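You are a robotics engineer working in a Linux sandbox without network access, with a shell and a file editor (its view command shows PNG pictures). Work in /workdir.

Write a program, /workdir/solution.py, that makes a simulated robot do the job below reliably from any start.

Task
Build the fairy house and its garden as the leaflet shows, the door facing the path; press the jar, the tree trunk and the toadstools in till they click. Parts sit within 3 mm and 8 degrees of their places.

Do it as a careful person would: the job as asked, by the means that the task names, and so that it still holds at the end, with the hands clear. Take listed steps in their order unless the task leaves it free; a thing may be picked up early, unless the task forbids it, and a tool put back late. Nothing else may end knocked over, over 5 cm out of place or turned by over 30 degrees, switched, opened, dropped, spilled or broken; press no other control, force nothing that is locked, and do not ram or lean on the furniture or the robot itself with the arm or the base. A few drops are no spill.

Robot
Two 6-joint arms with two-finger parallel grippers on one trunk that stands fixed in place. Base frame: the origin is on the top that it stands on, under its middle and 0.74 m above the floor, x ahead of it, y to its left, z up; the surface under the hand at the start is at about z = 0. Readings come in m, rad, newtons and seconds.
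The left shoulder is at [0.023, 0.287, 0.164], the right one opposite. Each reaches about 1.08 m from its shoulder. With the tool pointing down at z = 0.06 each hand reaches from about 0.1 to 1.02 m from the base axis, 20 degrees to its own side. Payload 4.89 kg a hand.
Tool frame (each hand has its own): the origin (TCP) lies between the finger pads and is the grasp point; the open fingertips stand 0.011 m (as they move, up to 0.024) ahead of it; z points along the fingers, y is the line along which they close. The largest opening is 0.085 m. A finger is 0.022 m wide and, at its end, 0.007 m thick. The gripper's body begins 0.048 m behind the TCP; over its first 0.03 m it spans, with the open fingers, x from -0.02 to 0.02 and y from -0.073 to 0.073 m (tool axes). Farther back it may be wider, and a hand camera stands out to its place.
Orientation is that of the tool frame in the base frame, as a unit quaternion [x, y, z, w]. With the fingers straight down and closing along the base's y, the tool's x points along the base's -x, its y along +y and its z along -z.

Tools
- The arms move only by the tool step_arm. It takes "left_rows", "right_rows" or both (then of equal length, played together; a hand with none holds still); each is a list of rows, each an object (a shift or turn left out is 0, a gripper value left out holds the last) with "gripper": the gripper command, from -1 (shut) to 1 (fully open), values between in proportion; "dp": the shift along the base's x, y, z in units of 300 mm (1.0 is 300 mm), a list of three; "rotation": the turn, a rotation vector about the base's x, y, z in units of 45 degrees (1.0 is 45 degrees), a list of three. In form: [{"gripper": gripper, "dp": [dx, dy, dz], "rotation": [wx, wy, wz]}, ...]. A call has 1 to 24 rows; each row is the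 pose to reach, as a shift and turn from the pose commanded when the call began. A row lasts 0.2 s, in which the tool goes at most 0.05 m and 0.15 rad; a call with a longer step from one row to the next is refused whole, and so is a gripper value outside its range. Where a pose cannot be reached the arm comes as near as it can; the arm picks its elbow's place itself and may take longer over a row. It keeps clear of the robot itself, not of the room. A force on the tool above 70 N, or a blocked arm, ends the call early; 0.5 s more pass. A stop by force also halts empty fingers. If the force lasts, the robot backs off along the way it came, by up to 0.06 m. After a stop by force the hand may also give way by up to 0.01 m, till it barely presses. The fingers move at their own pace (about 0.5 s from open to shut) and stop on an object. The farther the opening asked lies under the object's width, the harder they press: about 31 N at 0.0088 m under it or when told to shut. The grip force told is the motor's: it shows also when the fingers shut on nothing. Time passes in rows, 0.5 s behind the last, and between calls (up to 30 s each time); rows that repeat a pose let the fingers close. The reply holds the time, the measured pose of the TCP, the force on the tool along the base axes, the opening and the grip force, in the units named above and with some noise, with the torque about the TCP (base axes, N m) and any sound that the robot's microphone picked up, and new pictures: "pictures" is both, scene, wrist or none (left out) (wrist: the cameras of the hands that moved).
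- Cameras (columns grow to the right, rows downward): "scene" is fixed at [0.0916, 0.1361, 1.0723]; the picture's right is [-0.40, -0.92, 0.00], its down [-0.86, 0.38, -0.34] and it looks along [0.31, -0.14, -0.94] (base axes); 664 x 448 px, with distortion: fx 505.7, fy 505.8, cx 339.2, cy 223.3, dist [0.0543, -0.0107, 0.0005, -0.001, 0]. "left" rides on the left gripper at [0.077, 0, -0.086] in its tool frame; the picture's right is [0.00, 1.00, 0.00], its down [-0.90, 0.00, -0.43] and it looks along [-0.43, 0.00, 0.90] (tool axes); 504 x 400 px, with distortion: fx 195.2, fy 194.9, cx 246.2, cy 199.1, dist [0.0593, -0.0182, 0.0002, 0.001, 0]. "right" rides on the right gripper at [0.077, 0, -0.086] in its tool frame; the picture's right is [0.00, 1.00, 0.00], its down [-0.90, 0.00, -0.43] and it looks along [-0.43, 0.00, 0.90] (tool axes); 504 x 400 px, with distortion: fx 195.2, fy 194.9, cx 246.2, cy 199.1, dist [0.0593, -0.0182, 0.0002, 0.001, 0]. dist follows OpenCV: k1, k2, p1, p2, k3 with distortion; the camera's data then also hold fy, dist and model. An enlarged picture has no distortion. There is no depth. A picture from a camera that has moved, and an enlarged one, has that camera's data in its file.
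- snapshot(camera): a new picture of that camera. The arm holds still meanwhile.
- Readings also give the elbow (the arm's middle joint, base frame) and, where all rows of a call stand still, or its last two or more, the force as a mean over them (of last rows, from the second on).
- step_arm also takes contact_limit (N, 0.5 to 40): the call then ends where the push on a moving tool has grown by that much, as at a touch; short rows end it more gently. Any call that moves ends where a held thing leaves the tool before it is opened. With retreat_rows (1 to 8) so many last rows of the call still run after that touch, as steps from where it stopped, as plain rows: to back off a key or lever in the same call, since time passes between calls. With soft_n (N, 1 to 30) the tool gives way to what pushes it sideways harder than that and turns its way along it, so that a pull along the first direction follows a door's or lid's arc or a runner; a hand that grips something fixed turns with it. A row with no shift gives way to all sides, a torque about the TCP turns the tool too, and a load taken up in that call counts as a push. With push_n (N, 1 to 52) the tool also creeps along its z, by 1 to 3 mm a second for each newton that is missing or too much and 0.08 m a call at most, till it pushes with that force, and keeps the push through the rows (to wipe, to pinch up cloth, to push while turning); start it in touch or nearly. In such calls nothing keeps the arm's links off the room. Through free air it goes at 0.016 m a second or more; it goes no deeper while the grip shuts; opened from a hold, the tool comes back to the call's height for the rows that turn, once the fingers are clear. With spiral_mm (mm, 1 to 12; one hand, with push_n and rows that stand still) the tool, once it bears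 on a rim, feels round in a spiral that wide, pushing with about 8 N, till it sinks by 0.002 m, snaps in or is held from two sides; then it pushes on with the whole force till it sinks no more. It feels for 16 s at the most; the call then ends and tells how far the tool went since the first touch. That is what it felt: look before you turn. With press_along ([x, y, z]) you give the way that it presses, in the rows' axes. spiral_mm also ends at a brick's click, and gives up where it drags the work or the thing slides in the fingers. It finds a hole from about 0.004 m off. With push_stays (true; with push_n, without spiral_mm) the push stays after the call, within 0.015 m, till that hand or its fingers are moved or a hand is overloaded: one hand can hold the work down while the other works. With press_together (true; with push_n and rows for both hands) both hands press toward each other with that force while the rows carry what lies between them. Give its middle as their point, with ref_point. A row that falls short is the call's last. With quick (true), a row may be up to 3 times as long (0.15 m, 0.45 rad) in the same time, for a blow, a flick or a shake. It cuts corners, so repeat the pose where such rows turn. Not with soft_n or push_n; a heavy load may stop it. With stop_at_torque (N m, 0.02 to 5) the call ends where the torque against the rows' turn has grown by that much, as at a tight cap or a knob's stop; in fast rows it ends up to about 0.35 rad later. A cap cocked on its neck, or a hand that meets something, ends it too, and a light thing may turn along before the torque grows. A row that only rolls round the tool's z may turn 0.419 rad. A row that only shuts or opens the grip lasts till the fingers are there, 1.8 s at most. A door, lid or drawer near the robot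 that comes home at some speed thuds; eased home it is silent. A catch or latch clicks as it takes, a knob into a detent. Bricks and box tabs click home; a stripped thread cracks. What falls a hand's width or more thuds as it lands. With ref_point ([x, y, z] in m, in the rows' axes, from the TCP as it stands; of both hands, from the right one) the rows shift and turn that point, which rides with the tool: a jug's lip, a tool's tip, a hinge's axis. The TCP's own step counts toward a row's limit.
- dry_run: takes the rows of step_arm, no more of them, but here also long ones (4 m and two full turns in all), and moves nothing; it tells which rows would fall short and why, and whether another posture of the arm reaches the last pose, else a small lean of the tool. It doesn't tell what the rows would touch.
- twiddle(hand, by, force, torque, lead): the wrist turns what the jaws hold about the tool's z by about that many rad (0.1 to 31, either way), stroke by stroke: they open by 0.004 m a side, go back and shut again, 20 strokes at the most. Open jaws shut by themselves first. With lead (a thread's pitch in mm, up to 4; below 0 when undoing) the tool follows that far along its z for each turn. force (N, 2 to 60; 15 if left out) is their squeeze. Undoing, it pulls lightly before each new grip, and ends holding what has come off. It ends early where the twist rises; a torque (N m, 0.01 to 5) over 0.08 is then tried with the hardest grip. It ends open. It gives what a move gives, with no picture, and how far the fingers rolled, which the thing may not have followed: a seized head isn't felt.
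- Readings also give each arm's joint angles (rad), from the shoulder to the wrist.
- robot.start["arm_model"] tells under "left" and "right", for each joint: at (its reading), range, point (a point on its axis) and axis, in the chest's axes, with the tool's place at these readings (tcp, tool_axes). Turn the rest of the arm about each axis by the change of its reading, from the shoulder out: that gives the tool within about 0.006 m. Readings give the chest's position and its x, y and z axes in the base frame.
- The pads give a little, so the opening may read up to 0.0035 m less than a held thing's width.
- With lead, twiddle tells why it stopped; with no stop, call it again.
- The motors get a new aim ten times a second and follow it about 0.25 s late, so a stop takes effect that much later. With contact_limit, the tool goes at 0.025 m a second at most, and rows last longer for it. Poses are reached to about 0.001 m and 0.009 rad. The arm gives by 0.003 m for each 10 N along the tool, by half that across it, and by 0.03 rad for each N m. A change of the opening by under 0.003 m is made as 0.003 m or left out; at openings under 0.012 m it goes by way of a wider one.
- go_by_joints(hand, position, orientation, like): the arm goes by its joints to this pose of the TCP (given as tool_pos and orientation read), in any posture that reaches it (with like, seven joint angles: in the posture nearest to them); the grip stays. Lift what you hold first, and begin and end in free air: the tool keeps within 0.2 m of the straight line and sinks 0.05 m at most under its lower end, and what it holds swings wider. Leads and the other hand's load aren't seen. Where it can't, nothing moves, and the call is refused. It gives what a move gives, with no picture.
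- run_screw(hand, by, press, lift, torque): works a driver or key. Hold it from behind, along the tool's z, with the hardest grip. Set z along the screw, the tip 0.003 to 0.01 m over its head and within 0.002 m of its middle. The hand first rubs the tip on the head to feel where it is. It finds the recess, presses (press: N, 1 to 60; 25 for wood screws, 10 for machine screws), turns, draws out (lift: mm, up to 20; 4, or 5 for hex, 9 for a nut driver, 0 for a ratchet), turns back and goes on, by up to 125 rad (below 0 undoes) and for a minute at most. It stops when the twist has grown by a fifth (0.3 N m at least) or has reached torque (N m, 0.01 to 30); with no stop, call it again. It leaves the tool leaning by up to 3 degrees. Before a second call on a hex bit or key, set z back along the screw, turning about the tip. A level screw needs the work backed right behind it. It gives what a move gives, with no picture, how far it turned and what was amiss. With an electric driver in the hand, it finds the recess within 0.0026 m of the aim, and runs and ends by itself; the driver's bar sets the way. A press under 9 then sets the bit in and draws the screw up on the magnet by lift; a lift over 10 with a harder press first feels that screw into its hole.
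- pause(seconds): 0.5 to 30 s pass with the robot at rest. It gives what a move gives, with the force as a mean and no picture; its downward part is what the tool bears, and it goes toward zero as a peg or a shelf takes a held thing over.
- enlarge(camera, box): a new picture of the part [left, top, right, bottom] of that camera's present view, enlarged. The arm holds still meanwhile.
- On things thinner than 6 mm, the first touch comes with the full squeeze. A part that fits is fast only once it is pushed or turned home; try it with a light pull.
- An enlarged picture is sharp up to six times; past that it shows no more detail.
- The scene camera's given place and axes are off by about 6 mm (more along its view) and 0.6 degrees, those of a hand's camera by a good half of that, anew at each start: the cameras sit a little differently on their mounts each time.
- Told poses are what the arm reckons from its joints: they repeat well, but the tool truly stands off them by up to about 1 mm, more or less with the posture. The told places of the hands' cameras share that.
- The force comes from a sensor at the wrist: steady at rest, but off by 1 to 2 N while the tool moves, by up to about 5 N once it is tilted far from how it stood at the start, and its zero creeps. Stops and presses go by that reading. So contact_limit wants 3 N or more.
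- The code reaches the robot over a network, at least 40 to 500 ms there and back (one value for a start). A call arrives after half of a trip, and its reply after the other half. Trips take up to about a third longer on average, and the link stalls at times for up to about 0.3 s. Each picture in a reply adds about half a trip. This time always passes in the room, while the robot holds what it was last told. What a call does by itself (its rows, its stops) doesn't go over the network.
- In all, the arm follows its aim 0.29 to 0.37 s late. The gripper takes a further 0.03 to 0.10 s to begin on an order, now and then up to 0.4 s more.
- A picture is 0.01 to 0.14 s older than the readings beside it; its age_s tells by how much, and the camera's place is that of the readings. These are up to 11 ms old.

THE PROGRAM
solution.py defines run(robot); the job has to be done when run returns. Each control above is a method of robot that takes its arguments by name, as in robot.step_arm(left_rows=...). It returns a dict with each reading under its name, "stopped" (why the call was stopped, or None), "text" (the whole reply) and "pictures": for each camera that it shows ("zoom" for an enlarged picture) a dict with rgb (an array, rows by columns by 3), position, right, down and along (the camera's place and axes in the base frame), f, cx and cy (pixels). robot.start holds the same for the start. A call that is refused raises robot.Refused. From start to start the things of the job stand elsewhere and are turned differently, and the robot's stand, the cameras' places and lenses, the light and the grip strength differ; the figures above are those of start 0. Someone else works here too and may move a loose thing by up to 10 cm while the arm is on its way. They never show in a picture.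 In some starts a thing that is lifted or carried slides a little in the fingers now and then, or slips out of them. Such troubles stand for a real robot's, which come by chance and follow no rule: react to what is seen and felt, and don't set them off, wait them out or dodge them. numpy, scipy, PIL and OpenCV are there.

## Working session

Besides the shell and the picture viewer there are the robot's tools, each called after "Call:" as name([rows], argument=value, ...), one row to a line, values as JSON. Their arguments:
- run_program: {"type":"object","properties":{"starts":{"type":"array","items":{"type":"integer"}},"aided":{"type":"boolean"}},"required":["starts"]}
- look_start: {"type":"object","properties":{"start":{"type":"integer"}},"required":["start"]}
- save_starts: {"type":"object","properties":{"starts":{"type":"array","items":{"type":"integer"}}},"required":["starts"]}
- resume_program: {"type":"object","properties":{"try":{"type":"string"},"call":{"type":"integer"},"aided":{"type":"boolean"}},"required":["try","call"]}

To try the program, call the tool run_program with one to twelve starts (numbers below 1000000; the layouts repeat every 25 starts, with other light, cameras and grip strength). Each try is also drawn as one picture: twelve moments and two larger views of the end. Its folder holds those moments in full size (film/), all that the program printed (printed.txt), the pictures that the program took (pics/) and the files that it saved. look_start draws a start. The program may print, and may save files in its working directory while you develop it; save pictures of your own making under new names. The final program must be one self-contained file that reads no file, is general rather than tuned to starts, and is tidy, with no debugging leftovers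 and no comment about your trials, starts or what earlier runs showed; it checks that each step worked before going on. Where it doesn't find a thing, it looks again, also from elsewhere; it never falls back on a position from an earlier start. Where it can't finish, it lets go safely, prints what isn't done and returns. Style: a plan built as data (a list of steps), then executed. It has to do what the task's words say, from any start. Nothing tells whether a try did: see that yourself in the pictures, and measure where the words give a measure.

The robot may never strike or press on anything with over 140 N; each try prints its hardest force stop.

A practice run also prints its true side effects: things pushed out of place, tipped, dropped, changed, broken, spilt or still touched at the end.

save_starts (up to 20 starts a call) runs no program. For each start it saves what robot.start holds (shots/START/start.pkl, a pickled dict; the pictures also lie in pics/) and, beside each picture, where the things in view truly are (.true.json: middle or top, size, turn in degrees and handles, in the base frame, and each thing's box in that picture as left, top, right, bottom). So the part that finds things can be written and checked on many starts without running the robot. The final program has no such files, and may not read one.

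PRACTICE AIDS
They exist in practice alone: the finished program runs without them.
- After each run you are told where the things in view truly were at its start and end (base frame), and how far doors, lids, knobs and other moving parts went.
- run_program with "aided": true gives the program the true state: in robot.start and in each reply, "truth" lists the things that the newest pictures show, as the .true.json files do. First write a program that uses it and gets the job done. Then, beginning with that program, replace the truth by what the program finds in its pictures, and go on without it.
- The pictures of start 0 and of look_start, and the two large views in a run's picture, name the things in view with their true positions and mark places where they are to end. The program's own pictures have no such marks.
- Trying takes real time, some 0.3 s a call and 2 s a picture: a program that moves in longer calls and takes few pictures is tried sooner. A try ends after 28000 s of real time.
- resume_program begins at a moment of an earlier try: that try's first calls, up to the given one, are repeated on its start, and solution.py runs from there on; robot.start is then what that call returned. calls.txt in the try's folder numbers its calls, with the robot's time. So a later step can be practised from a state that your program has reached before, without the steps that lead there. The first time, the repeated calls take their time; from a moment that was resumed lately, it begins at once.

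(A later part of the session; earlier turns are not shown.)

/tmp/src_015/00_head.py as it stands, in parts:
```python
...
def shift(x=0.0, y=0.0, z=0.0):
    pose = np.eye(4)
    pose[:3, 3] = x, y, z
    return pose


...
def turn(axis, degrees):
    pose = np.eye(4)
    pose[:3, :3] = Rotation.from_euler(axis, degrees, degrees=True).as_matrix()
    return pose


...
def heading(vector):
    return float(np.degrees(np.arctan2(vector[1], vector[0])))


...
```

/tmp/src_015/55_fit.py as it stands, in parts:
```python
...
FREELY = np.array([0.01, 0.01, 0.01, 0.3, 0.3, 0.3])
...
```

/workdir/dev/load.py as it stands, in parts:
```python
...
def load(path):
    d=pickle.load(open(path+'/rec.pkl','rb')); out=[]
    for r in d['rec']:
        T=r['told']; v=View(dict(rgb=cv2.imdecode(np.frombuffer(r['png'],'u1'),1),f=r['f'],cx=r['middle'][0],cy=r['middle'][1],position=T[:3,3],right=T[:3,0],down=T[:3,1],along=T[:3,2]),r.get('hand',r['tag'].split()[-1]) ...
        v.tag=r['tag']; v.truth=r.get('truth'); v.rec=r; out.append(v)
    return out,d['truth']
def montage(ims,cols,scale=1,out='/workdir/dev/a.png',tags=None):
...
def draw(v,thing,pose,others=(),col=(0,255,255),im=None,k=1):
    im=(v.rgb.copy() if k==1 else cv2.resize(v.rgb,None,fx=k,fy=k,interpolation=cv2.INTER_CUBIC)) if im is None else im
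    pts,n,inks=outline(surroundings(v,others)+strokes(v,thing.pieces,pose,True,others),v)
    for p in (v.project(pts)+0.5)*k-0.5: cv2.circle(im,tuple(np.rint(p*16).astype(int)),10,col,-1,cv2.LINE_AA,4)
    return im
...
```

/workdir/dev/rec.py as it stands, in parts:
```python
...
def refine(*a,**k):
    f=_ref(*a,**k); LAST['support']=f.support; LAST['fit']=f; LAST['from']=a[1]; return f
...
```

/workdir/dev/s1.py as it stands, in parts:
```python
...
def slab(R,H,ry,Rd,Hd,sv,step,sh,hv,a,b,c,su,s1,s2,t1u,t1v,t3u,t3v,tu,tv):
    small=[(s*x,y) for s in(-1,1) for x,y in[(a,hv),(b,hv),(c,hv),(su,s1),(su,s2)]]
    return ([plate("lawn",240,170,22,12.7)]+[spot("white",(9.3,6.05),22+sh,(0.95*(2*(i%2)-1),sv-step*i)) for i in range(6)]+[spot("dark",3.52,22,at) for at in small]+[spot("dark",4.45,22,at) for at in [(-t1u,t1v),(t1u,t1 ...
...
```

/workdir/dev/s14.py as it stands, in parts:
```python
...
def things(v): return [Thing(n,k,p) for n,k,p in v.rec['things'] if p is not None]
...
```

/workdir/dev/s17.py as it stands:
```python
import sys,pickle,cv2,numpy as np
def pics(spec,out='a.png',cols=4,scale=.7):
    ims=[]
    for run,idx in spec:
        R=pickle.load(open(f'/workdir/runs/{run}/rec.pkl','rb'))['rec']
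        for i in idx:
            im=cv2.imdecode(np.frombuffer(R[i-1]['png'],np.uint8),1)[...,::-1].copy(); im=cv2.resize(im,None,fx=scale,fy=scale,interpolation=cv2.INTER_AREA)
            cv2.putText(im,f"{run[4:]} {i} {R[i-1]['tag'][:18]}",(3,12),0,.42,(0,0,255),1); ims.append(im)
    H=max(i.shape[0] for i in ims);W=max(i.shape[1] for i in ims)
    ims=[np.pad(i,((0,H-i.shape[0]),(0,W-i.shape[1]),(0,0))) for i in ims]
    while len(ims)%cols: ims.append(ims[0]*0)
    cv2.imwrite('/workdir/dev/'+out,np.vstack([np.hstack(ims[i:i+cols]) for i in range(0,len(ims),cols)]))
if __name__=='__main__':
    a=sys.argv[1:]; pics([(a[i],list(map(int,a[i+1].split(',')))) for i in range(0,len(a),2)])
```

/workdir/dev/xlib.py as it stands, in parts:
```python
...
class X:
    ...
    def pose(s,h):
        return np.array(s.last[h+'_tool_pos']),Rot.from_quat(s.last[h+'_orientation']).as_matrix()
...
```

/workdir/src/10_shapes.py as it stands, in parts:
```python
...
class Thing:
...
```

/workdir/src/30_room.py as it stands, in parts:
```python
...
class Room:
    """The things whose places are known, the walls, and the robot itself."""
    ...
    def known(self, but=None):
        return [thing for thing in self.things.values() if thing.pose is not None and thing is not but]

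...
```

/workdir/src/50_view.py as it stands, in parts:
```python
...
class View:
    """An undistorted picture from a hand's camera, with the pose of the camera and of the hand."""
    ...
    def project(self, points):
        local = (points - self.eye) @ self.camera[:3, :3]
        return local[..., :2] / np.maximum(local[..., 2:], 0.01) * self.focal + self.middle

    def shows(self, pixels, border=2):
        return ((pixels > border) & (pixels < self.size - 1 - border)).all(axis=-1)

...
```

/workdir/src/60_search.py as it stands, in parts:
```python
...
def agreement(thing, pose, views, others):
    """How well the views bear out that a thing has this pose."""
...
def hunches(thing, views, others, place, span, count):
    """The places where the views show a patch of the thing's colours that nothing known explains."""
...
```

```bash
cd /workdir; cat src/50_view.py; sed -n 1,123p src/55_fit.py
```

```text
# ---------------------------------------------------------------- taking pictures

PICTURE = np.array([504, 400])
LEANS = [direction(azimuth, lean) for lean in (14, 27, 45) for azimuth in range(0, 360, 30)] + [UP]
LOOKS = np.array([tool_facing(yaw, pitch) for yaw in range(-180, 180, 20) for pitch in (-30, -15, 0, 15, 30, 45)])


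class View:
    """An undistorted picture from a hand's camera, with the pose of the camera and of the hand."""

    def __init__(self, picture, hand, mount, tool, opening):
        self.rgb = np.asarray(picture["rgb"], np.uint8)
        self.focal, self.middle = picture["f"], np.array([picture["cx"], picture["cy"]])
        self.told = shift(*picture["position"])
        self.told[:3, :3] = np.c_[picture["right"], picture["down"], picture["along"]]
        self.camera = self.told @ mount
        self.hand, self.tool, self.opening = hand, tool, opening
        self.smooth = cv2.GaussianBlur(self.rgb.astype(np.float32), (0, 0), 0.9)
        self.size = np.array(self.rgb.shape[1::-1])
        self.spread = np.degrees(np.arctan(norm(self.size) / 2 / self.focal))
        self.cast = np.zeros(3, np.float32)
        self.balance(self.smooth[::8, ::8].reshape(-1, 3))

    def balance(self, sample):
        """Finds the picture's colour cast and exposure from the large surfaces in it."""
        self.cast[2] = np.median(tints(sample)[:, 2])
        for _ in range(3):
            chances = self.likeness(sample)[:, GROUNDS, None]
            off = tints(sample)[:, None] - self.cast - MEANS[GROUNDS]
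            self.cast += np.sum(chances * off, axis=(0, 1)) / (chances.sum() + 0.1 * len(sample))

    @property
    def eye(self):
        return self.camera[:3, 3]

    def project(self, points):
        local = (points - self.eye) @ self.camera[:3, :3]
        return local[..., :2] / np.maximum(local[..., 2:], 0.01) * self.focal + self.middle

    def shows(self, pixels, border=2):
        return ((pixels > border) & (pixels < self.size - 1 - border)).all(axis=-1)

    def ray(self, pixels):
        return np.insert((pixels - self.middle) / self.focal, 2, 1.0, axis=-1) @ self.camera[:3, :3].T

    def likeness(self, rgb):
        """For each pixel, the chance that it shows each of the colours."""
        seen, weights = tints(rgb).reshape(-1, 3) - self.cast, SPREADS ** -2
        off = seen ** 2 @ weights.T - 2 * seen @ (MEANS * weights).T + np.sum(MEANS ** 2 * weights, axis=1)
        odds = (1 + off / 6) ** -4.5 / SPREADS.prod(axis=1)
        return (odds @ PASSES_FOR / odds.sum(axis=1, keepdims=True)).reshape(*rgb.shape[:-1], -1)


class Eyes:
    def __init__(self, robot, arms):
        self.robot, self.arms, self.room = robot, arms, arms.room
        self.mounts = {hand: np.eye(4) for hand in PARKED}

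    def shoot(self, hand, target, radius):
        """An enlarged picture of the ball round a target, from where the hand is."""
        lens, tool = self.robot.start["pictures"][hand], self.arms.tool(hand)
        local = moved(inv(tool @ CAMERA), target)[0]
        half = np.clip(lens["f"] * radius / local[2], PICTURE[1] / 12, PICTURE[1] / 2) * PICTURE / PICTURE[1]
        middle = np.clip(local[:2] / local[2] * lens["f"] + (lens["cx"], lens["cy"]), half, PICTURE - half)
        box = [int(round(edge)) for edge in (*(middle - half), *(middle + half))]
        picture = self.robot.enlarge(camera=hand, box=box)["pictures"]["zoom"]
        return View(picture, hand, self.mounts[hand], tool, self.arms.opening(hand))

    def viewpoint(self, hand, target, radius, distance, taken=(), lean=27, thing=None):
        """A free tool pose for seeing a target: from a new side, at about this lean, and with little travel."""
        sides = np.array(LEANS)
        cost = np.abs(angle(sides, UP) - lean) / 15 + 2 * self.room.whims(len(sides))
        for view in taken:
            cost = cost + np.maximum(0, 48 - angle(sides, view.eye - target)) / 6
        sight = target + sides[:, None] * np.arange(0.012, 0.25, 0.004)[:, None]
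        cost = cost + 3 * sum(~self.room.relief(thing).below(sight, margin, 0) for margin in (0, 0.01))
        tools, costs = [], []
        for (way, way_cost), farther in product(zip(sides, cost), (0, 0.03, 0.06, 0.1)):
            cameras = shift(*(target + way * (distance + farther))) @ LOOKS @ shift(*-CAMERA[:3, 3])
            local = -way @ (cameras @ CAMERA)[:, :3, :3]
            spread = np.degrees(np.arctan(radius / (distance + farther)))
            across, down = np.degrees(np.arctan2(local[:, :2], local[:, 2:])).T
            framed = (down + min(spread, 22) < 6) & (down > -32) & (np.abs(across) < max(40 - spread, 14))
            tools.append(cameras[framed])
            costs.append((way_cost + 20 * farther + np.abs(across) / 40 + np.abs(down + 14) / 40)[framed])
        tools, costs = np.concatenate(tools), np.concatenate(costs)
        travel = joints_for(hand, tools) - joints_for(hand, self.arms.tool(hand))
        costs = costs + np.nan_to_num(norm(travel, axis=1), nan=99) + angle(tools[:, :3, 2], -UP) / 40
        for best in islice(self.usable(hand, tools, np.argsort(costs), target, radius), 8):
            if self.arms.way(hand, self.arms.tool(hand), tools[best]) is not None:
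                return tools[best], costs[best]
        return None, np.inf

    def usable(self, hand, tools, order, target, radius):
        """Goes through the numbers of the tool poses that are free and have the target in sight."""
        for batch in np.array_split(order, len(order) // 50 + 1):
            for opening in (WIDEST, 0):
                batch = batch[self.room.aloft(hand, tools[batch], opening, spare=SPARE)]
            if len(batch):
                yield from batch[self.room.in_sight(hand, tools[batch], target, radius)]

    def look(self, hand, target, radius, distance=0.22, **wishes):
        """Goes to a viewpoint and takes a picture; the other hand takes over if this one cannot get there."""
        tool, cost = self.viewpoint(hand, target, radius, distance, **wishes)
        if cost > 9:
            other_tool, other_cost = self.viewpoint(OTHER[hand], target, radius, distance, **wishes)
            if other_cost + 4 < cost:
                hand, tool = OTHER[hand], other_tool
        if tool is None:
            raise Setback("no camera can be brought to see the place")
        self.arms.go(hand, tool)
        self.arms.grip(hand, WIDEST)
        return self.shoot(hand, target, radius)


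# ---------------------------------------------------------------- fitting shapes to pictures

Stroke = namedtuple("Stroke", "depth piece points own")
Fit = namedtuple("Fit", "pose mount support")
FREELY = np.array([0.01, 0.01, 0.01, 0.3, 0.3, 0.3])
FLATLY = np.array([0.01, 0.01, 1e-6, 1e-6, 1e-6, 0.1])


def strokes(view, pieces, pose, own, others=()):
    """The pieces to be painted: not glass, not those sunk into other things, and no prints that face away."""
    found, depth = [], None
    for piece in pieces:
        middle = moved(pose, piece.middle)[0]
        if piece.faces is None:
            sunk = any(host.faces is None and host.size > piece.size and host.contains(local)
                       for other in others if norm(other.centre - middle) < other.radius
                       for local in moved(inv(other.pose), middle) for host in other.pieces)
            depth = None if sunk or piece.colour == "glass" else 9.0 if piece.size > 0.15 else norm(middle - view.eye)
        if depth is not None and (piece.faces is None or unit(view.eye - middle) @ pose[:3, :3] @ piece.faces > 0.3):
            found.append(Stroke(depth, piece, moved(pose, piece.points), own))
    return found


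def surroundings(view, others):
    """The strokes for the hand and for the other things in a view."""
    near = [other for other in others
            if angle(other.centre - view.eye, view.ray(view.size / 2)) < view.spread + 70 * other.radius / norm(other.centre - view.eye)]
    return (strokes(view, gripper(round(view.opening, 3)).pieces, view.tool, False)
            + [stroke for other in near for stroke in strokes(view, other.pieces, other.pose, False, set(near) - {other})])


def paint(layers, project, size):
    """Paints strokes from far to near; gives the image of their numbers (-1 for none) and their outlines."""
    layers = sorted(layers, key=lambda stroke: -stroke.depth)
    image, hulls = np.full(size[::-1], -1, np.int16), []
    for number, stroke in enumerate(layers):
        pixels = np.clip(project(stroke.points), -2e4, 2e4)
        hulls.append(cv2.convexHull(pixels.astype(np.float32), returnPoints=False)[:, 0])
        cv2.fillConvexPoly(image, np.rint(pixels[hulls[-1]] * 16).astype(np.int32), number, shift=4)
    return layers, image, hulls


def outline(layers, view):
    """Points on the visible outlines of a thing's own strokes, their outward normals and their colours."""
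    layers, image, hulls = paint(layers, view.project, view.size)
    colours = np.array([stroke.piece.colour for stroke in layers] + ["none"])
    points, normals, inks = [np.zeros((0, 3))], [np.zeros((0, 2))], [colours[:0]]
    for number, (stroke, hull) in enumerate(zip(layers, hulls)):
        if not stroke.own or len(hull) < 3:
            continue
        corners = stroke.points[np.r_[hull, hull[0]]]
        sides = np.diff(view.project(corners), axis=0)
        run = np.r_[0, np.cumsum(norm(sides, axis=1))]
        along = np.interp(np.linspace(0, run[-1], int(min(run[-1] / 4 + 4, 400)), endpoint=False), run, np.arange(len(run)))
        index = along.astype(int)
        spots = corners[index] + (along - index)[:, None] * (corners[index + 1] - corners[index])
        outward, pixels = unit(sides[index] @ [[0, -1], [1, 0]]), view.project(spots)
        inner, outer = (image[tuple(np.clip(np.rint(pixels + reach * outward), 0, view.size - 1).astype(int).T[::-1])]
                        for reach in (-1.2, 2))
        seen = view.shows(pixels) & (inner == number) & (outer < number) & (colours[outer] != stroke.piece.colour)
        points.append(spots[seen])
        normals.append(outward[seen])
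        inks.append(colours[inner[seen]])
    return np.vstack(points), np.vstack(normals), np.concatenate(inks)


def find_edges(view, pixels, normals, inks, reach):
    """How far along its normal the picture's edge lies from each outline pixel, and how clear that edge is."""
    steps = np.linspace(-1, 1, 2 * int(min(reach + 3, 24)) + 1) * (reach + 3)
    track = (pixels[:, None] + steps[:, None] * normals[:, None]).astype(np.float32)
    profile = cv2.remap(view.smooth, track, None, cv2.INTER_LINEAR, borderMode=cv2.BORDER_REPLICATE)
    slope = norm(np.gradient(profile @ OPPONENT, axis=1), axis=-1) / (profile.mean(axis=(1, 2))[:, None] + 25)
    own = np.take_along_axis(view.likeness(profile), np.array([COLOUR_INDEX[ink] for ink in inks])[:, None, None], -1)[..., 0]
    wide = np.pad(own, ((0, 0), (3, 3)), mode="edge")
    worth = slope * (0.25 + np.maximum(wide[:, :-6] - wide[:, 6:], -0.2)) * np.exp(-0.5 * (steps / reach * 1.3) ** 2)
    worth[:, 1:-1] *= (slope[:, 1:-1] >= slope[:, :-2]) & (slope[:, 1:-1] >= slope[:, 2:])
    best, rows = worth[:, 1:-1].argmax(axis=1) + 1, np.arange(len(pixels))
    before, peak, after = (slope[rows, best + k] for k in (-1, 0, 1))
    fraction = np.clip(0.5 * (before - after) / np.minimum(before - 2 * peak + after, -1e-9), -0.5, 0.5)
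    return steps[best] + fraction * (steps[1] - steps[0]), np.clip(worth[rows, best] / 0.02, 0, 1)


def refine(thing, pose, views, others, leeway=FREELY, frame=None, reaches=(4, 3, 2, 1.2, 0.8, 0.8), mount_leeway=1e-6):
    """Moves a thing's outline onto the edges in the views.

    `leeway` is how far it may be expected to shift along and turn about the axes of `frame`;
    `mount_leeway` is the same for the camera on its mount.  Gives the pose, the mount's change,
    and the share of the outline that has a clear edge under it.
    """
    frame = shift(*moved(pose, thing.middle)[0]) if frame is None else frame
    stiffness = np.r_[leeway, np.broadcast_to(mount_leeway, 6)] ** -2.0
    change, start, cameras, support = np.zeros(12), pose, [view.camera for view in views], 0.0
    settings = [surroundings(view, others) for view in views]
    for reach in reaches:
        rows, misses, weights, scales = [], [], [], []
        for view, setting in zip(views, settings):
            points, normals, inks = outline(setting + strokes(view, thing.pieces, pose, True, others), view)
            if len(points) == 0:
                continue
            local = moved(inv(view.camera), points)
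            density = view.focal / local[:, 2]
            miss, clear = find_edges(view, view.project(points), normals, inks, max(reach * MM * density.mean(), 2.0))
            pull = np.c_[normals, -np.sum(normals * local[:, :2], axis=1) / local[:, 2]]
            framed = pull @ view.camera[:3, :3].T @ frame[:3, :3]
            rows.append(np.c_[framed, np.cross(moved(inv(frame), points), framed), -pull, -np.cross(local, pull)])
            misses.append(miss / density)
            weights.append(clear)
            scales.append(np.maximum(0.3 * reach * MM, 0.6 / density))
        if not rows:
            break
        rows, misses, weights, scales = map(np.concatenate, (rows, misses, weights, scales))
        step = np.zeros(12)
        for _ in range(6):
            trust = weights / (1 + ((misses - rows @ step) / scales) ** 2) / (3 * scales) ** 2
            step = np.linalg.solve(rows.T * trust @ rows + np.diag(stiffness), rows.T * trust @ misses - stiffness * change)
        change += step
        support = float(np.sum(weights * (np.abs(misses - rows @ step) < 2 * scales)) / max(len(weights), 40))
        pose = frame @ twist(change[:6]) @ inv(frame) @ start
        for view, camera in zip(views, cameras):
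            view.camera = camera @ twist(change[6:])
    return Fit(pose, twist(change[6:]), support)
```

```bash
cd /workdir; cat runs/016_start21/printed.txt | tail -5 | cut -c1-300; for s in 2 13; do grep -v hunch runs/016_start$s/log.txt | cut -c1-190 | grep -E "bird" | head -14; done; cat dev/ed.py; cat build.sh; cat dev/s19.py
```

```text
  File "solution.py", line 1890, in step_arm
    if STATE['b'].arms.reading['t']>2300: raise TimeoutError
                                          ^^^^^^^^^^^^^^^^^^
TimeoutError
379 pictures, t 2300.6 cpu 489
  84.6 mapped bird [185.9, 451.1, 8.7] tilt 99 dir 13 yaw 121
 599.2 examine bird pic 82 0.79 [185.3, 450.4, 8.0] tilt 107 dir 15 yaw -128 True | err [1.3, -0.6, 0.0] true tilt 107 yaw -130.0
 599.2 PLAN bird #332 left cost 6.0 w 26+4 open 36/40 lean 34/34 to [225.0, 345.1, 26.4] tilt 107 dir -45 yaw 172 
 628.1 track bird pic 83 sup 0.99 moved [-0.6, -0.1, 0.0] | err [0.7, -0.7, 0.0] true tilt 107 yaw -130.0
 655.4 examine bird pic 85 0.73 [224.9, 344.9, 26.7] tilt 106 dir -45 yaw 121 True | err [0.9, -0.1, 0.7] true tilt 107 yaw 169.0
 655.4 PLAN bird #353 left cost 3.4 w 22+4 open 32/36 lean 17/17 to [225.0, 345.1, 26.9] tilt 106 dir -45 yaw 121 
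 685.0 track bird pic 86 sup 0.79 moved [0.5, -0.2, 0.0] | err [1.3, -0.3, 0.7] true tilt 107 yaw 169.0
 706.0 examine bird pic 88 0.71 [227.4, 346.9, 27.5] tilt 110 dir -50 yaw 175 True | err [0.4, -0.1, 1.5] true tilt 110 yaw 175.0
 706.0 PLAN bird #371 left cost 4.5 w 16+4 open 26/30 lean 17/17 to [225.0, 345.1, 26.7] tilt 110 dir -50 yaw 175 
 741.5 track bird pic 89 sup 0.89 moved [0.1, -0.6, -0.0] | err [0.6, -0.7, 1.5] true tilt 110 yaw 175.0
 763.8 examine bird pic 91 0.77 [223.7, 345.3, 26.7] tilt 106 dir -48 yaw 131 True | err [-0.3, -0.7, 0.7] true tilt 107 yaw 167.0
 763.8 PLAN bird #390 left cost 3.4 w 22+4 open 32/36 lean 17/17 to [225.0, 345.1, 26.8] tilt 106 dir -48 yaw 131 
 793.8 track bird pic 92 sup 0.76 moved [0.7, -0.3, 0.0] | err [0.4, -1.0, 0.7] true tilt 107 yaw 167.0
 815.1 examine bird pic 94 0.71 [228.1, 346.9, 27.2] tilt 110 dir -53 yaw 173 True | err [0.1, -0.1, 1.2] true tilt 110 yaw 172.0
  73.9 mapped bird [285.8, 484.9, 8.0] tilt 89 dir 134 yaw -138
 683.6 examine bird pic 101 0.86 [286.4, 485.1, 8.4] tilt 88 dir 134 yaw -147 True | err [0.4, 0.1, 0.4] true tilt 88 yaw -146.0
 683.6 PLAN bird #385 left cost 5.1 w 22+4 open 32/36 lean 17/17 to [285.0, 294.5, 26.2] tilt 88 dir 74 yaw 153 
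 699.3 track bird pic 102 sup 0.94 moved [-0.1, 0.1, -0.0] | err [0.4, 0.1, 0.4] true tilt 88 yaw -146.0
 721.3 examine bird pic 104 0.65 [280.8, 299.7, 27.6] tilt 109 dir 68 yaw 160 True | err [0.8, 0.7, 1.6] true tilt 110 yaw -66.0
 721.3 PLAN bird #402 left cost 12.9 w 16+0 open 30/30 lean 19/90 to [390.8, 14.2, 112.0] tilt 0 dir 144 yaw 164 SEAT
 729.9 track bird pic 105 sup 0.71 moved [-0.1, -0.8, 0.0] | err [0.7, -0.1, 1.6] true tilt 110 yaw -66.0
1977.5   ! build the bird could not be put in its place
def sub(path, old, new):
    s=open(path).read(); assert s.count(old)==1,(path,old[:60],s.count(old)); open(path,'w').write(s.replace(old,new))
def between(path, a, b, new):
    s=open(path).read(); i=s.index(a); j=s.index(b,i) if b else len(s); open(path,'w').write(s[:i]+new+s[j:])
#!/bin/bash
# build.sh [extra files...] : concatenates the modules
cd /workdir; cat src/*.py "$@" > solution.py; python3 -m py_compile solution.py && wc -l solution.py
from s15 import *
ims=[]
for spec in sys.argv[1:]:
    run,i,name=spec.split(':')
    room,arms,pl=state(f'../runs/{run}/rec.pkl',int(i)); th=room.things[name]; print(spec,desc(th),th.pose[2,:3].round(2))
    for tag,fams in (('exact',grasps(th,th.pose)),('pinch',pinches(th,th.pose))):
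      out=[]
      for fam in fams:
        ok=np.isfinite(lean_cost(th.pose[None,2,:3],fam.tools))[:,0]; T=th.pose@fam.tools[ok]
        if not len(T): continue
        f=gripper(round(fam.width+SLACK+fam.wider,3)); rel=room.relief(None if fam.wider else th); rel2=room.relief(th)
        pf=rel.below(moved(T,f.fingers),.002,.0012); pb=rel.below(moved(T,f.body),.006,.005); pf2=rel2.below(moved(T,f.fingers),.002,.0012)
        if pf2.any(): out.append('w%.0f+%.0f n%d f%d(%d) both%d %s'%(fam.width*1000,fam.wider*1000,len(T),pf.sum(),pf2.sum(),(pf&pb).sum(),[int((room.finger_room(h,T,fam.width+SLACK+fam.wider,None if fam.wider else th)>0).sum()) for h in PARKED]))
      print('  ',tag,' | '.join(out))
    g=level_grid(0.0004,200)+th.centre; H=room.relief().at(g); ims.append(cv2.applyColorMap(np.clip(H*5000,0,255).astype('u1'),cv2.COLORMAP_VIRIDIS))
cv2.imwrite('a.png',np.hstack(ims))
```

```bash
cd /workdir/dev; python3 s17.py 016_start2 81,82,84,85,87,88,90,91 016_start21 133,134,136,137; cat load.py
```

```text
import pickle,glob,sys,cv2,numpy as np
sys.path.insert(0,'/workdir'); sys.path.insert(0,'/workdir/dev')
from solution import *
def load(path):
    d=pickle.load(open(path+'/rec.pkl','rb')); out=[]
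    for r in d['rec']:
        T=r['told']; v=View(dict(rgb=cv2.imdecode(np.frombuffer(r['png'],'u1'),1),f=r['f'],cx=r['middle'][0],cy=r['middle'][1],position=T[:3,3],right=T[:3,0],down=T[:3,1],along=T[:3,2]),r.get('hand',r['tag'].split()[-1]),inv(T)@r['camera'],r['tool'],r['opening'])
        v.tag=r['tag']; v.truth=r.get('truth'); v.rec=r; out.append(v)
    return out,d['truth']
def montage(ims,cols,scale=1,out='/workdir/dev/a.png',tags=None):
    o=[]
    for i,im in enumerate(ims):
        im=np.ascontiguousarray(im[:,:,::-1])
        if scale!=1: im=cv2.resize(im,None,fx=scale,fy=scale,interpolation=cv2.INTER_AREA if scale<1 else cv2.INTER_CUBIC)
        if tags: cv2.putText(im,tags[i],(2,11),0,0.4,(0,255,255),1)
        o.append(im)
    H=max(i.shape[0] for i in o); W=max(i.shape[1] for i in o)
    o=[cv2.copyMakeBorder(i,0,H-i.shape[0],0,W-i.shape[1],0) for i in o]
    while len(o)%cols: o.append(np.zeros_like(o[0]))
    cv2.imwrite(out,np.vstack([np.hstack(o[i:i+cols]) for i in range(0,len(o),cols)]))
STARTS=[0,1,2,3,6,7,8,9,10,13,16,21]
def draw(v,thing,pose,others=(),col=(0,255,255),im=None,k=1):
    im=(v.rgb.copy() if k==1 else cv2.resize(v.rgb,None,fx=k,fy=k,interpolation=cv2.INTER_CUBIC)) if im is None else im
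    pts,n,inks=outline(surroundings(v,others)+strokes(v,thing.pieces,pose,True,others),v)
    for p in (v.project(pts)+0.5)*k-0.5: cv2.circle(im,tuple(np.rint(p*16).astype(int)),10,col,-1,cv2.LINE_AA,4)
    return im
CAL=np.array([0.003]*3+[0.006]*3)
def calibrate(V,truth):
    things=truth_things(truth); slab=[t for t in things if t.kind=='slab'][0]; out={}
    for h in('left','right'):
        vs=[v for v in V if v.hand==h and v.tag.startswith('cal')]
        p,m,_=refine(slab,slab.pose,vs,[],FLATLY,reaches=(7,6,4,3,2,1.2,0.8,0.8),mount_leeway=CAL)
        for v in V:
            if v.hand==h: v.camera=v.told@m
        out[h]=p,m
    return things,slab,out
def vec(T): return np.r_[T[:3,3]*1000,np.degrees(cv2.Rodrigues(T[:3,:3])[0][:,0])]
def fitted(starts=None):
    for s,sup,out,m in pickle.load(open('/workdir/dev/fits.pkl','rb')):
        if starts is not None and s not in starts: continue
        V,truth=load(f'/workdir/runs/011_start{s}')
        for v in V: v.camera=v.told@m[v.hand]
        parts=[]
        for i,sc,k,p,tp,dt in out:
            if p is None: continue
            th=Thing(k,k,p); th.views=[v for v in V if v.tag.startswith('close') and v.tag.split()[-2]==str(i)]; th.true=tp; parts.append(th)
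        yield s,V,[Thing(k,k,p) for k,p in sup],parts
```

View /workdir/dev/a.png

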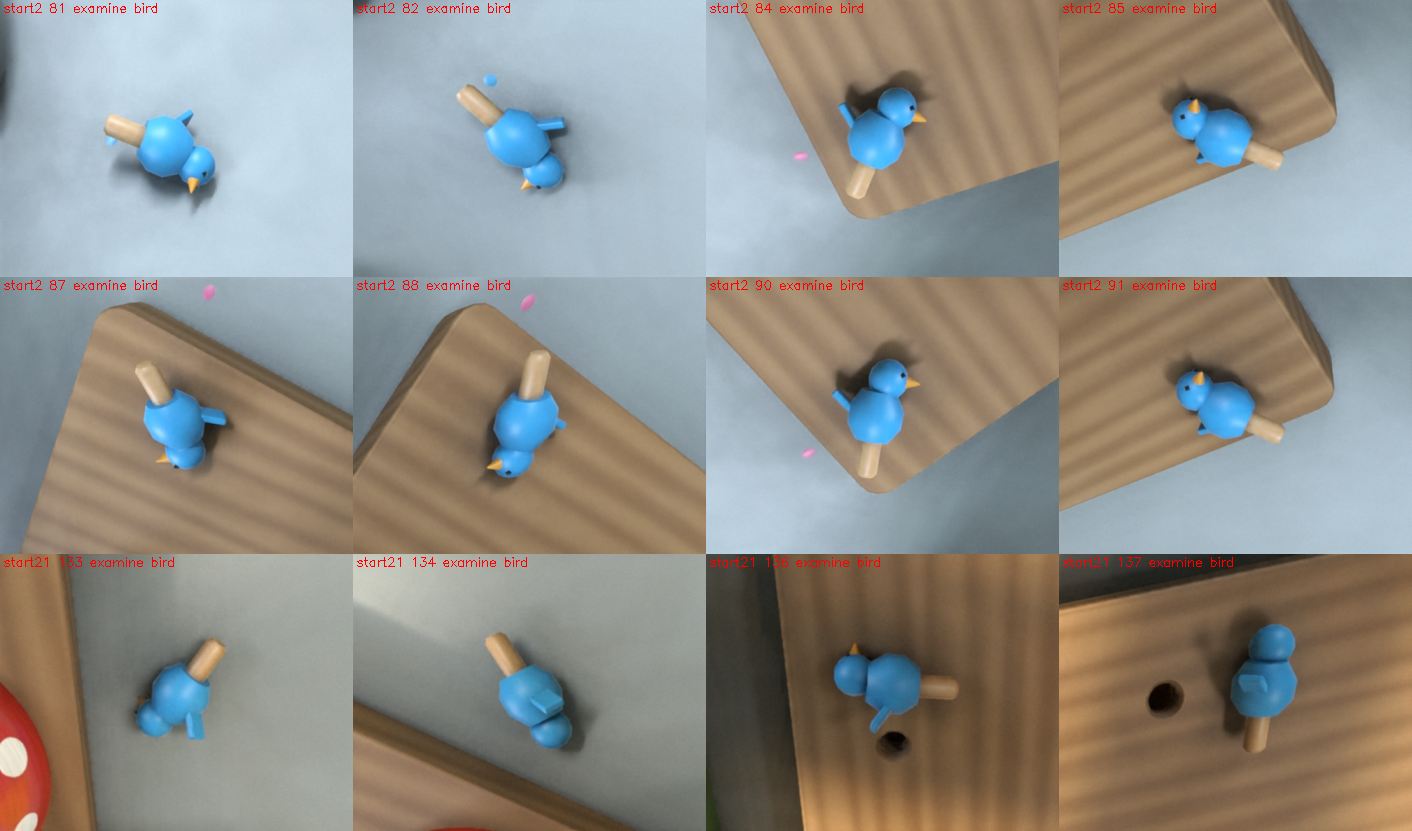

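```bash
cd /workdir/dev; cat > s24.py <<'E'
from load import *
def loadsome(run,idx):
    R=pickle.load(open(f'/workdir/runs/{run}/rec.pkl','rb'))['rec']; out=[]
    for i in idx:
        r=R[i-1]; T=r['told']; v=View(dict(rgb=cv2.imdecode(np.frombuffer(r['png'],'u1'),1),f=r['f'],cx=r['middle'][0],cy=r['middle'][1],position=T[:3,3],right=T[:3,0],down=T[:3,1],along=T[:3,2]),r['hand'],inv(T)@r['camera'],r['tool'],r['opening']); v.rec=r; v.truth=r['truth']; out.append(v)
    return out
def room_at(run,i):
    R=pickle.load(open(f'/workdir/runs/{run}/rec.pkl','rb'))['rec']
    return Room([Thing(n,k,p) for n,k,p in R[i-1]['things']])
if __name__=='__main__':
  ims=[]
  for run,idx in (('016_start2',(84,85)),('016_start2',(90,91)),('016_start13',(103,104))):
    V=loadsome(run,idx); room=room_at(run,idx[-1]+1); th=room.things['bird']; others=room.known(th); res=[]
    for roll in range(0,360,15):
        f=refine(th,th.pose@turn('z',roll),V,others,FREELY,reaches=np.geomspace(3,.8,7)); sc=agreement(th,f.pose,V,others)
        res.append((sc+.6*f.support,sc,f.support,heading(f.pose[2,:3]),f.pose))
    print(run,[t['yaw'] for t in V[-1].truth if 'bird' in t['name']],' '.join('%.2f/%.2f/%.0f'%r[1:4] for r in sorted(res,key=lambda r:-r[0])[:9]))
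    best=max(res,key=lambda r:r[0])[-1]
    for v in V: ims.append(draw(v,th,best,others,(255,0,0),k=2)[200:600,300:700])
  montage(ims,3)
E
python3 s24.py; grep -v hunch ../runs/016_start2/log.txt | grep -n "examine bird" | cut -c1-170 | head -4
```

```text
016_start2 [169.0] 0.75/0.81/173 0.73/0.83/176 0.78/0.73/80 0.78/0.73/81 0.71/0.83/-169 0.70/0.82/-168 0.70/0.82/-169 0.70/0.82/-171 0.73/0.77/164
016_start2 [167.0] 0.77/0.83/177 0.77/0.83/173 0.74/0.84/-169 0.73/0.84/-168 0.74/0.83/-169 0.73/0.83/-168 0.75/0.79/168 0.76/0.73/122 0.74/0.75/81
016_start13 [-66.0] 0.66/0.88/-161 0.66/0.88/-161 0.66/0.88/-161 0.69/0.75/64 0.69/0.76/64 0.67/0.78/117 0.67/0.78/116 0.69/0.74/78 0.64/0.77/102
126: 599.2 examine bird pic 82 0.79 [185.3, 450.4, 8.0] tilt 107 dir 15 yaw -128 True | err [1.3, -0.6, 0.0] true tilt 107 yaw -130.0
133: 655.4 examine bird pic 85 0.73 [224.9, 344.9, 26.7] tilt 106 dir -45 yaw 121 True | err [0.9, -0.1, 0.7] true tilt 107 yaw 169.0
139: 706.0 examine bird pic 88 0.71 [227.4, 346.9, 27.5] tilt 110 dir -50 yaw 175 True | err [0.4, -0.1, 1.5] true tilt 110 yaw 175.0
146: 763.8 examine bird pic 91 0.77 [223.7, 345.3, 26.7] tilt 106 dir -48 yaw 131 True | err [-0.3, -0.7, 0.7] true tilt 107 yaw 167.0
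```

View /workdir/dev/a.png

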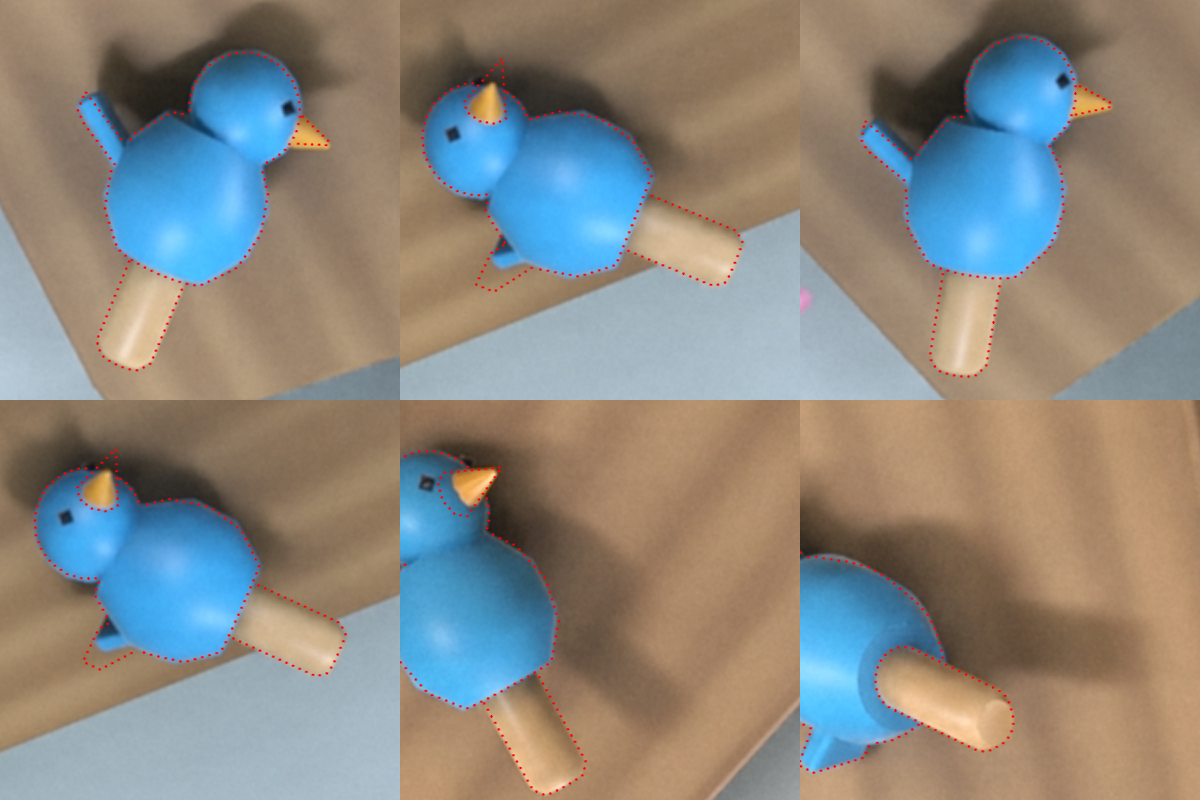

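```bash
cd /workdir; sed -n '/729.9 track/,$p' runs/016_start13/log.txt | cut -c1-150 | head -40; cat src/65_label.py src/45_colour.py
```

```text
 729.9 track bird pic 105 sup 0.71 moved [-0.1, -0.8, 0.0] | err [0.7, -0.1, 1.6] true tilt 110 yaw -66.0
 734.6   lower short 0.7
 735.8   holding 16.0
 743.5    #411 {} [394.0, 15.2, 147.0] [0.7, -4.5, 2.3] 0.0  in row 11 (left hand): the held thing left the tool; the commanded pose is now the measur
 743.5   ! transfer stopped in row 11 (left hand): the held thing left the tool; the commanded pose is now the measured one
 759.4 check_slab sup 0.92 [446.9, 99.6, 16.0] tilt 0 dir 145 yaw 89 | err [-1.1, 0.6, -0.0] true tilt 0 yaw 89.0
 878.4 check_slab sup 0.92 [446.8, 99.5, 16.0] tilt 0 dir 148 yaw 89 | err [-1.2, 0.5, -0.0] true tilt 0 yaw 89.0
 997.4 check_slab sup 0.91 [446.8, 99.4, 16.0] tilt 0 dir 147 yaw 89 | err [-1.2, 0.4, -0.0] true tilt 0 yaw 89.0
1120.7 check_slab sup 0.91 [446.8, 99.7, 16.0] tilt 0 dir 147 yaw 89 | err [-1.2, 0.7, -0.0] true tilt 0 yaw 89.0
1243.8 check_slab sup 0.92 [446.8, 99.4, 16.0] tilt 0 dir 148 yaw 89 | err [-1.2, 0.4, -0.0] true tilt 0 yaw 89.0
1362.5 check_slab sup 0.91 [446.9, 99.5, 16.0] tilt 0 dir 151 yaw 89 | err [-1.1, 0.5, -0.0] true tilt 0 yaw 89.0
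1485.5 check_slab sup 0.92 [446.8, 99.5, 16.0] tilt 0 dir 152 yaw 89 | err [-1.2, 0.5, -0.0] true tilt 0 yaw 89.0
1608.8 check_slab sup 0.92 [446.7, 99.6, 16.0] tilt 0 dir 154 yaw 89 | err [-1.3, 0.6, -0.0] true tilt 0 yaw 89.0
1727.5 check_slab sup 0.91 [446.8, 99.6, 16.0] tilt 0 dir 159 yaw 89 | err [-1.2, 0.6, -0.0] true tilt 0 yaw 89.0
1851.2 check_slab sup 0.91 [446.8, 99.6, 16.0] tilt 0 dir 163 yaw 89 | err [-1.2, 0.6, -0.0] true tilt 0 yaw 89.0
1969.7 check_slab sup 0.91 [446.8, 99.5, 16.0] tilt 0 dir 162 yaw 89 | err [-1.2, 0.5, -0.0] true tilt 0 yaw 89.0
1977.5   ! build the bird could not be put in its place
# ---------------------------------------------------------------- the jar's label

LABEL_RADIUS, LABEL_MIDDLE = 0.029, 0.04525
STONES = np.arange(18, 27, 0.5) * MM            # heights of the stonework, next to the mouth
DOOR = np.arange(22, 46, 1.0) * MM              # heights at which the door has its full width
DOOR_WIDTH = 46                                 # degrees
UPENDED = shift(z=2 * LABEL_MIDDLE) @ turn("x", 180)


def unwrap(pose, view, heights):
    """The tints of a band of the label, a column a degree, and how squarely the view shows each of them."""
    normals = np.c_[circle(360), np.zeros(360)]
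    points = LABEL_RADIUS * normals + heights[:, None, None] * UP
    facing = np.sum(unit(moved(inv(pose), view.eye) - points) * normals, axis=-1)
    pixels = view.project(moved(pose, points)).astype(np.float32)
    band = tints(cv2.remap(view.smooth, pixels, None, cv2.INTER_LINEAR)) - view.cast
    return band, np.maximum(facing - 0.15, 0) * view.shows(pixels)


def stonework(pose, views):
    """How much of the band where the stones should be is darker than the paper beside it."""
    total, weight = 0.0, 1e-6
    for view in views:
        band, facing = unwrap(pose, view, STONES)
        shade = np.percentile(band[..., 2], 75, axis=0) - band[..., 2]
        total += np.sum(facing * np.clip(shade / 0.08 - 1, 0, 1))
        weight += facing.sum()
    return total / weight


def door_turn(pose, views):
    """How far the jar must be turned about its axis to have the blue door on its -y side; None if no door shows."""
    blue, weight = np.zeros(360), np.zeros(360)
    for view in views:
        band, facing = unwrap(pose, view, DOOR)
        blue += np.sum(facing * np.clip((band[..., 1] - band[..., 0]) / 0.35 - 0.2, 0, 1), axis=0)
        weight += facing.sum(axis=0)
    blue = np.where(weight > 0.3, blue / np.maximum(weight, 1e-6) - 0.5, 0)
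    offsets = (np.arange(360) - np.arange(360)[:, None] + 180) % 360 - 180
    template = np.where(np.abs(offsets) <= DOOR_WIDTH / 2, 1, -1) * (np.abs(offsets) <= DOOR_WIDTH / 2 + 10)
    door = int(np.argmax(template @ blue))
    if template[door] @ blue < 0.36 * np.abs(template[door]).sum():
        return None
    share = np.abs(template[door]) * (blue + 0.5)
    return door + offsets[door] @ share / share.sum() + 90
# ---------------------------------------------------------------- colours

# Mean and spread of redness, blueness and brightness, as `tints` measures them.
COLOURS = {
    "table": ((-0.03, -0.03, 0.05), (0.05, 0.055, 0.33)),
    "wood": ((0.24, -0.31, -0.07), (0.055, 0.08, 0.3)),
    "lawn": ((-0.35, -0.55, -0.15), (0.07, 0.08, 0.33)),
    "white": ((0.03, -0.04, 0.48), (0.05, 0.055, 0.28)),
    "cream": ((0.06, -0.14, 0.28), (0.05, 0.055, 0.28)),
    "clay": ((0.56, -0.46, -0.4), (0.1, 0.15, 0.45)),
    "bark": ((0.27, -0.18, -0.88), (0.07, 0.08, 0.3)),
    "dark": ((-0.2, -0.3, -1.5), (0.3, 0.3, 0.45)),
    "leaf": ((-0.48, -0.62, -0.6), (0.2, 0.15, 0.38)),
    "red": ((1.0, -0.1, -0.35), (0.25, 0.12, 0.4)),
    "yellow": ((0.18, -0.95, 0.1), (0.08, 0.28, 0.33)),
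    "blue": ((-0.67, 0.25, -0.16), (0.22, 0.08, 0.35)),
    "pink": ((0.57, 0.19, 0.09), (0.1, 0.08, 0.35)),
}
COLOUR_INDEX = {name: index for index, name in enumerate(COLOURS)}
COLOUR_INDEX.update(grey=COLOUR_INDEX["table"], paper=COLOUR_INDEX["white"], peg=COLOUR_INDEX["wood"])
MEANS, SPREADS = np.array(list(COLOURS.values()), np.float32).swapaxes(0, 1)
GROUNDS = [COLOUR_INDEX[name] for name in ("table", "wood", "lawn")]
PASSES_FOR = np.eye(len(COLOURS), dtype=np.float32)      # white takes on the tint of what is near it
PASSES_FOR[[COLOUR_INDEX["cream"], COLOUR_INDEX["table"]], COLOUR_INDEX["white"]] = 0.8, 0.3
OPPONENT = np.array([[0.33, 1.0, -0.5], [0.34, -1.0, -0.5], [0.33, 0.0, 1.0]], np.float32)


def tints(rgb):
    red, green, blue = np.moveaxis(np.log(rgb + np.float32(8)), -1, 0)
    return np.stack([red - green, blue - green, (red + green + blue) / 3], axis=-1)
```

```bash
cd /workdir/dev; python3 - <<'E'
import pickle,numpy as np
R=pickle.load(open('../runs/016_start13/rec.pkl','rb'))['rec']
for i,r in enumerate(R[104:135],105):
    print(i,r['tag'],r['hand'],[ (np.round(t['centre'],3).tolist(),t['tilt']) for t in r['truth'] or [] if 'bird' in t['name']], [n for n,k,p in r['things'] if p is None])
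E
python3 s17.py 016_start13 106,107,109,110,111,121,122,123
```

```text
105 track bird left [([0.28, 0.299, 0.026], 110)] []
106 check_slab  left [([0.287, 0.333, 0.026], 110)] ['bird']
107 check_slab  left [([0.287, 0.333, 0.026], 110)] ['bird']
108 check_slab  left [([0.287, 0.333, 0.026], 110)] ['bird']
109 look_round  left [([0.287, 0.333, 0.026], 110)] ['bird']
110 look_round  left [([0.287, 0.333, 0.026], 110)] ['bird']
111 look_round  left [([0.287, 0.333, 0.026], 110)] ['bird']
112 look_round  left [([0.287, 0.333, 0.026], 110)] ['bird']
113 look_round  left [([0.287, 0.333, 0.026], 110)] ['bird']
114 look_round  left [([0.287, 0.333, 0.026], 110)] ['bird']
115 search_everywhere  right [([0.287, 0.333, 0.026], 110)] ['bird']
116 search_everywhere  right [([0.287, 0.333, 0.026], 110)] ['bird']
117 search_everywhere  right [([0.287, 0.333, 0.026], 110)] ['bird']
118 search_everywhere  right [([0.287, 0.333, 0.026], 110)] ['bird']
119 search_everywhere  right [([0.287, 0.333, 0.026], 110)] ['bird']
120 search_everywhere  right [([0.287, 0.333, 0.026], 110)] ['bird']
121 search_everywhere  right [([0.287, 0.333, 0.026], 110)] ['bird']
122 search_everywhere  right [([0.287, 0.333, 0.026], 110)] ['bird']
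123 search_everywhere  right [([0.287, 0.333, 0.026], 110)] ['bird']
124 search_everywhere  left [([0.287, 0.333, 0.026], 110)] ['bird']
125 search_everywhere  left [([0.287, 0.333, 0.026], 110)] ['bird']
126 search_everywhere  left [([0.287, 0.333, 0.026], 110)] ['bird']
127 search_everywhere  left [([0.287, 0.333, 0.026], 110)] ['bird']
128 search_everywhere  left [([0.287, 0.333, 0.026], 110)] ['bird']
129 search_everywhere  left [([0.287, 0.333, 0.026], 110)] ['bird']
130 search_everywhere  right [([0.287, 0.333, 0.026], 110)] ['bird']
131 search_everywhere  right [([0.287, 0.333, 0.026], 110)] ['bird']
132 search_everywhere  right [([0.287, 0.333, 0.026], 110)] ['bird']
133 search_everywhere  right [([0.287, 0.333, 0.026], 110)] ['bird']
134 search_everywhere  right [([0.287, 0.333, 0.026], 110)] ['bird']
135 search_everywhere  right [([0.287, 0.333, 0.026], 110)] ['bird']
```

View /workdir/dev/a.png

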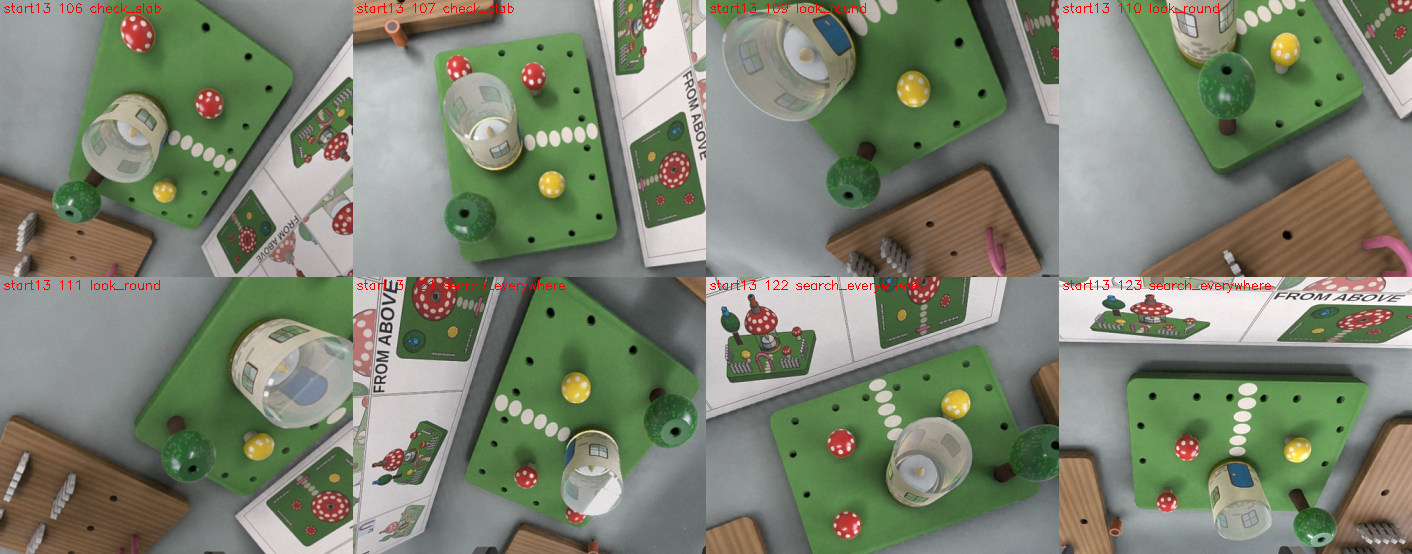

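```bash
cd /workdir/dev; cat > s25.py <<'E'
from s24 import *
run='016_start13'; room=room_at(run,130); th=room.things['bird']
V=loadsome(run,range(115,146)); p=np.array([.287,.333,.026])
sh=[i for i,v in enumerate(V) if v.shows(v.project(p))]; print([i+115 for i in sh])
for k in range(0,30,3):
    vs=V[k:k+3]
    for (ahead,across) in [list(product((0.05, -0.13), (-0.2, -0.4, 0, 0.2, 0.4)))[k//3]]:
        place=room.slab.centre+(ahead,across,0)
        print(k+115,place.round(2),[h.round(3).tolist() for h in hunches(th,vs,room.known(),place,.2,5)])
montage([draw(V[i],room.things['pot'] if 0 else th,shift(*p),room.known()) for i in sh[:8]],4,.7)
E
python3 s25.py
```

```text
[123, 125]
115 [ 0.5  -0.1   0.02] []
118 [ 0.5  -0.3   0.02] []
121 [0.5  0.1  0.02] []
124 [0.5  0.3  0.02] []
127 [0.5  0.5  0.02] []
130 [ 0.32 -0.1   0.02] []
133 [ 0.32 -0.3   0.02] []
136 [0.32 0.1  0.02] []
139 [0.32 0.3  0.02] []
142 [0.32 0.5  0.02] []
```

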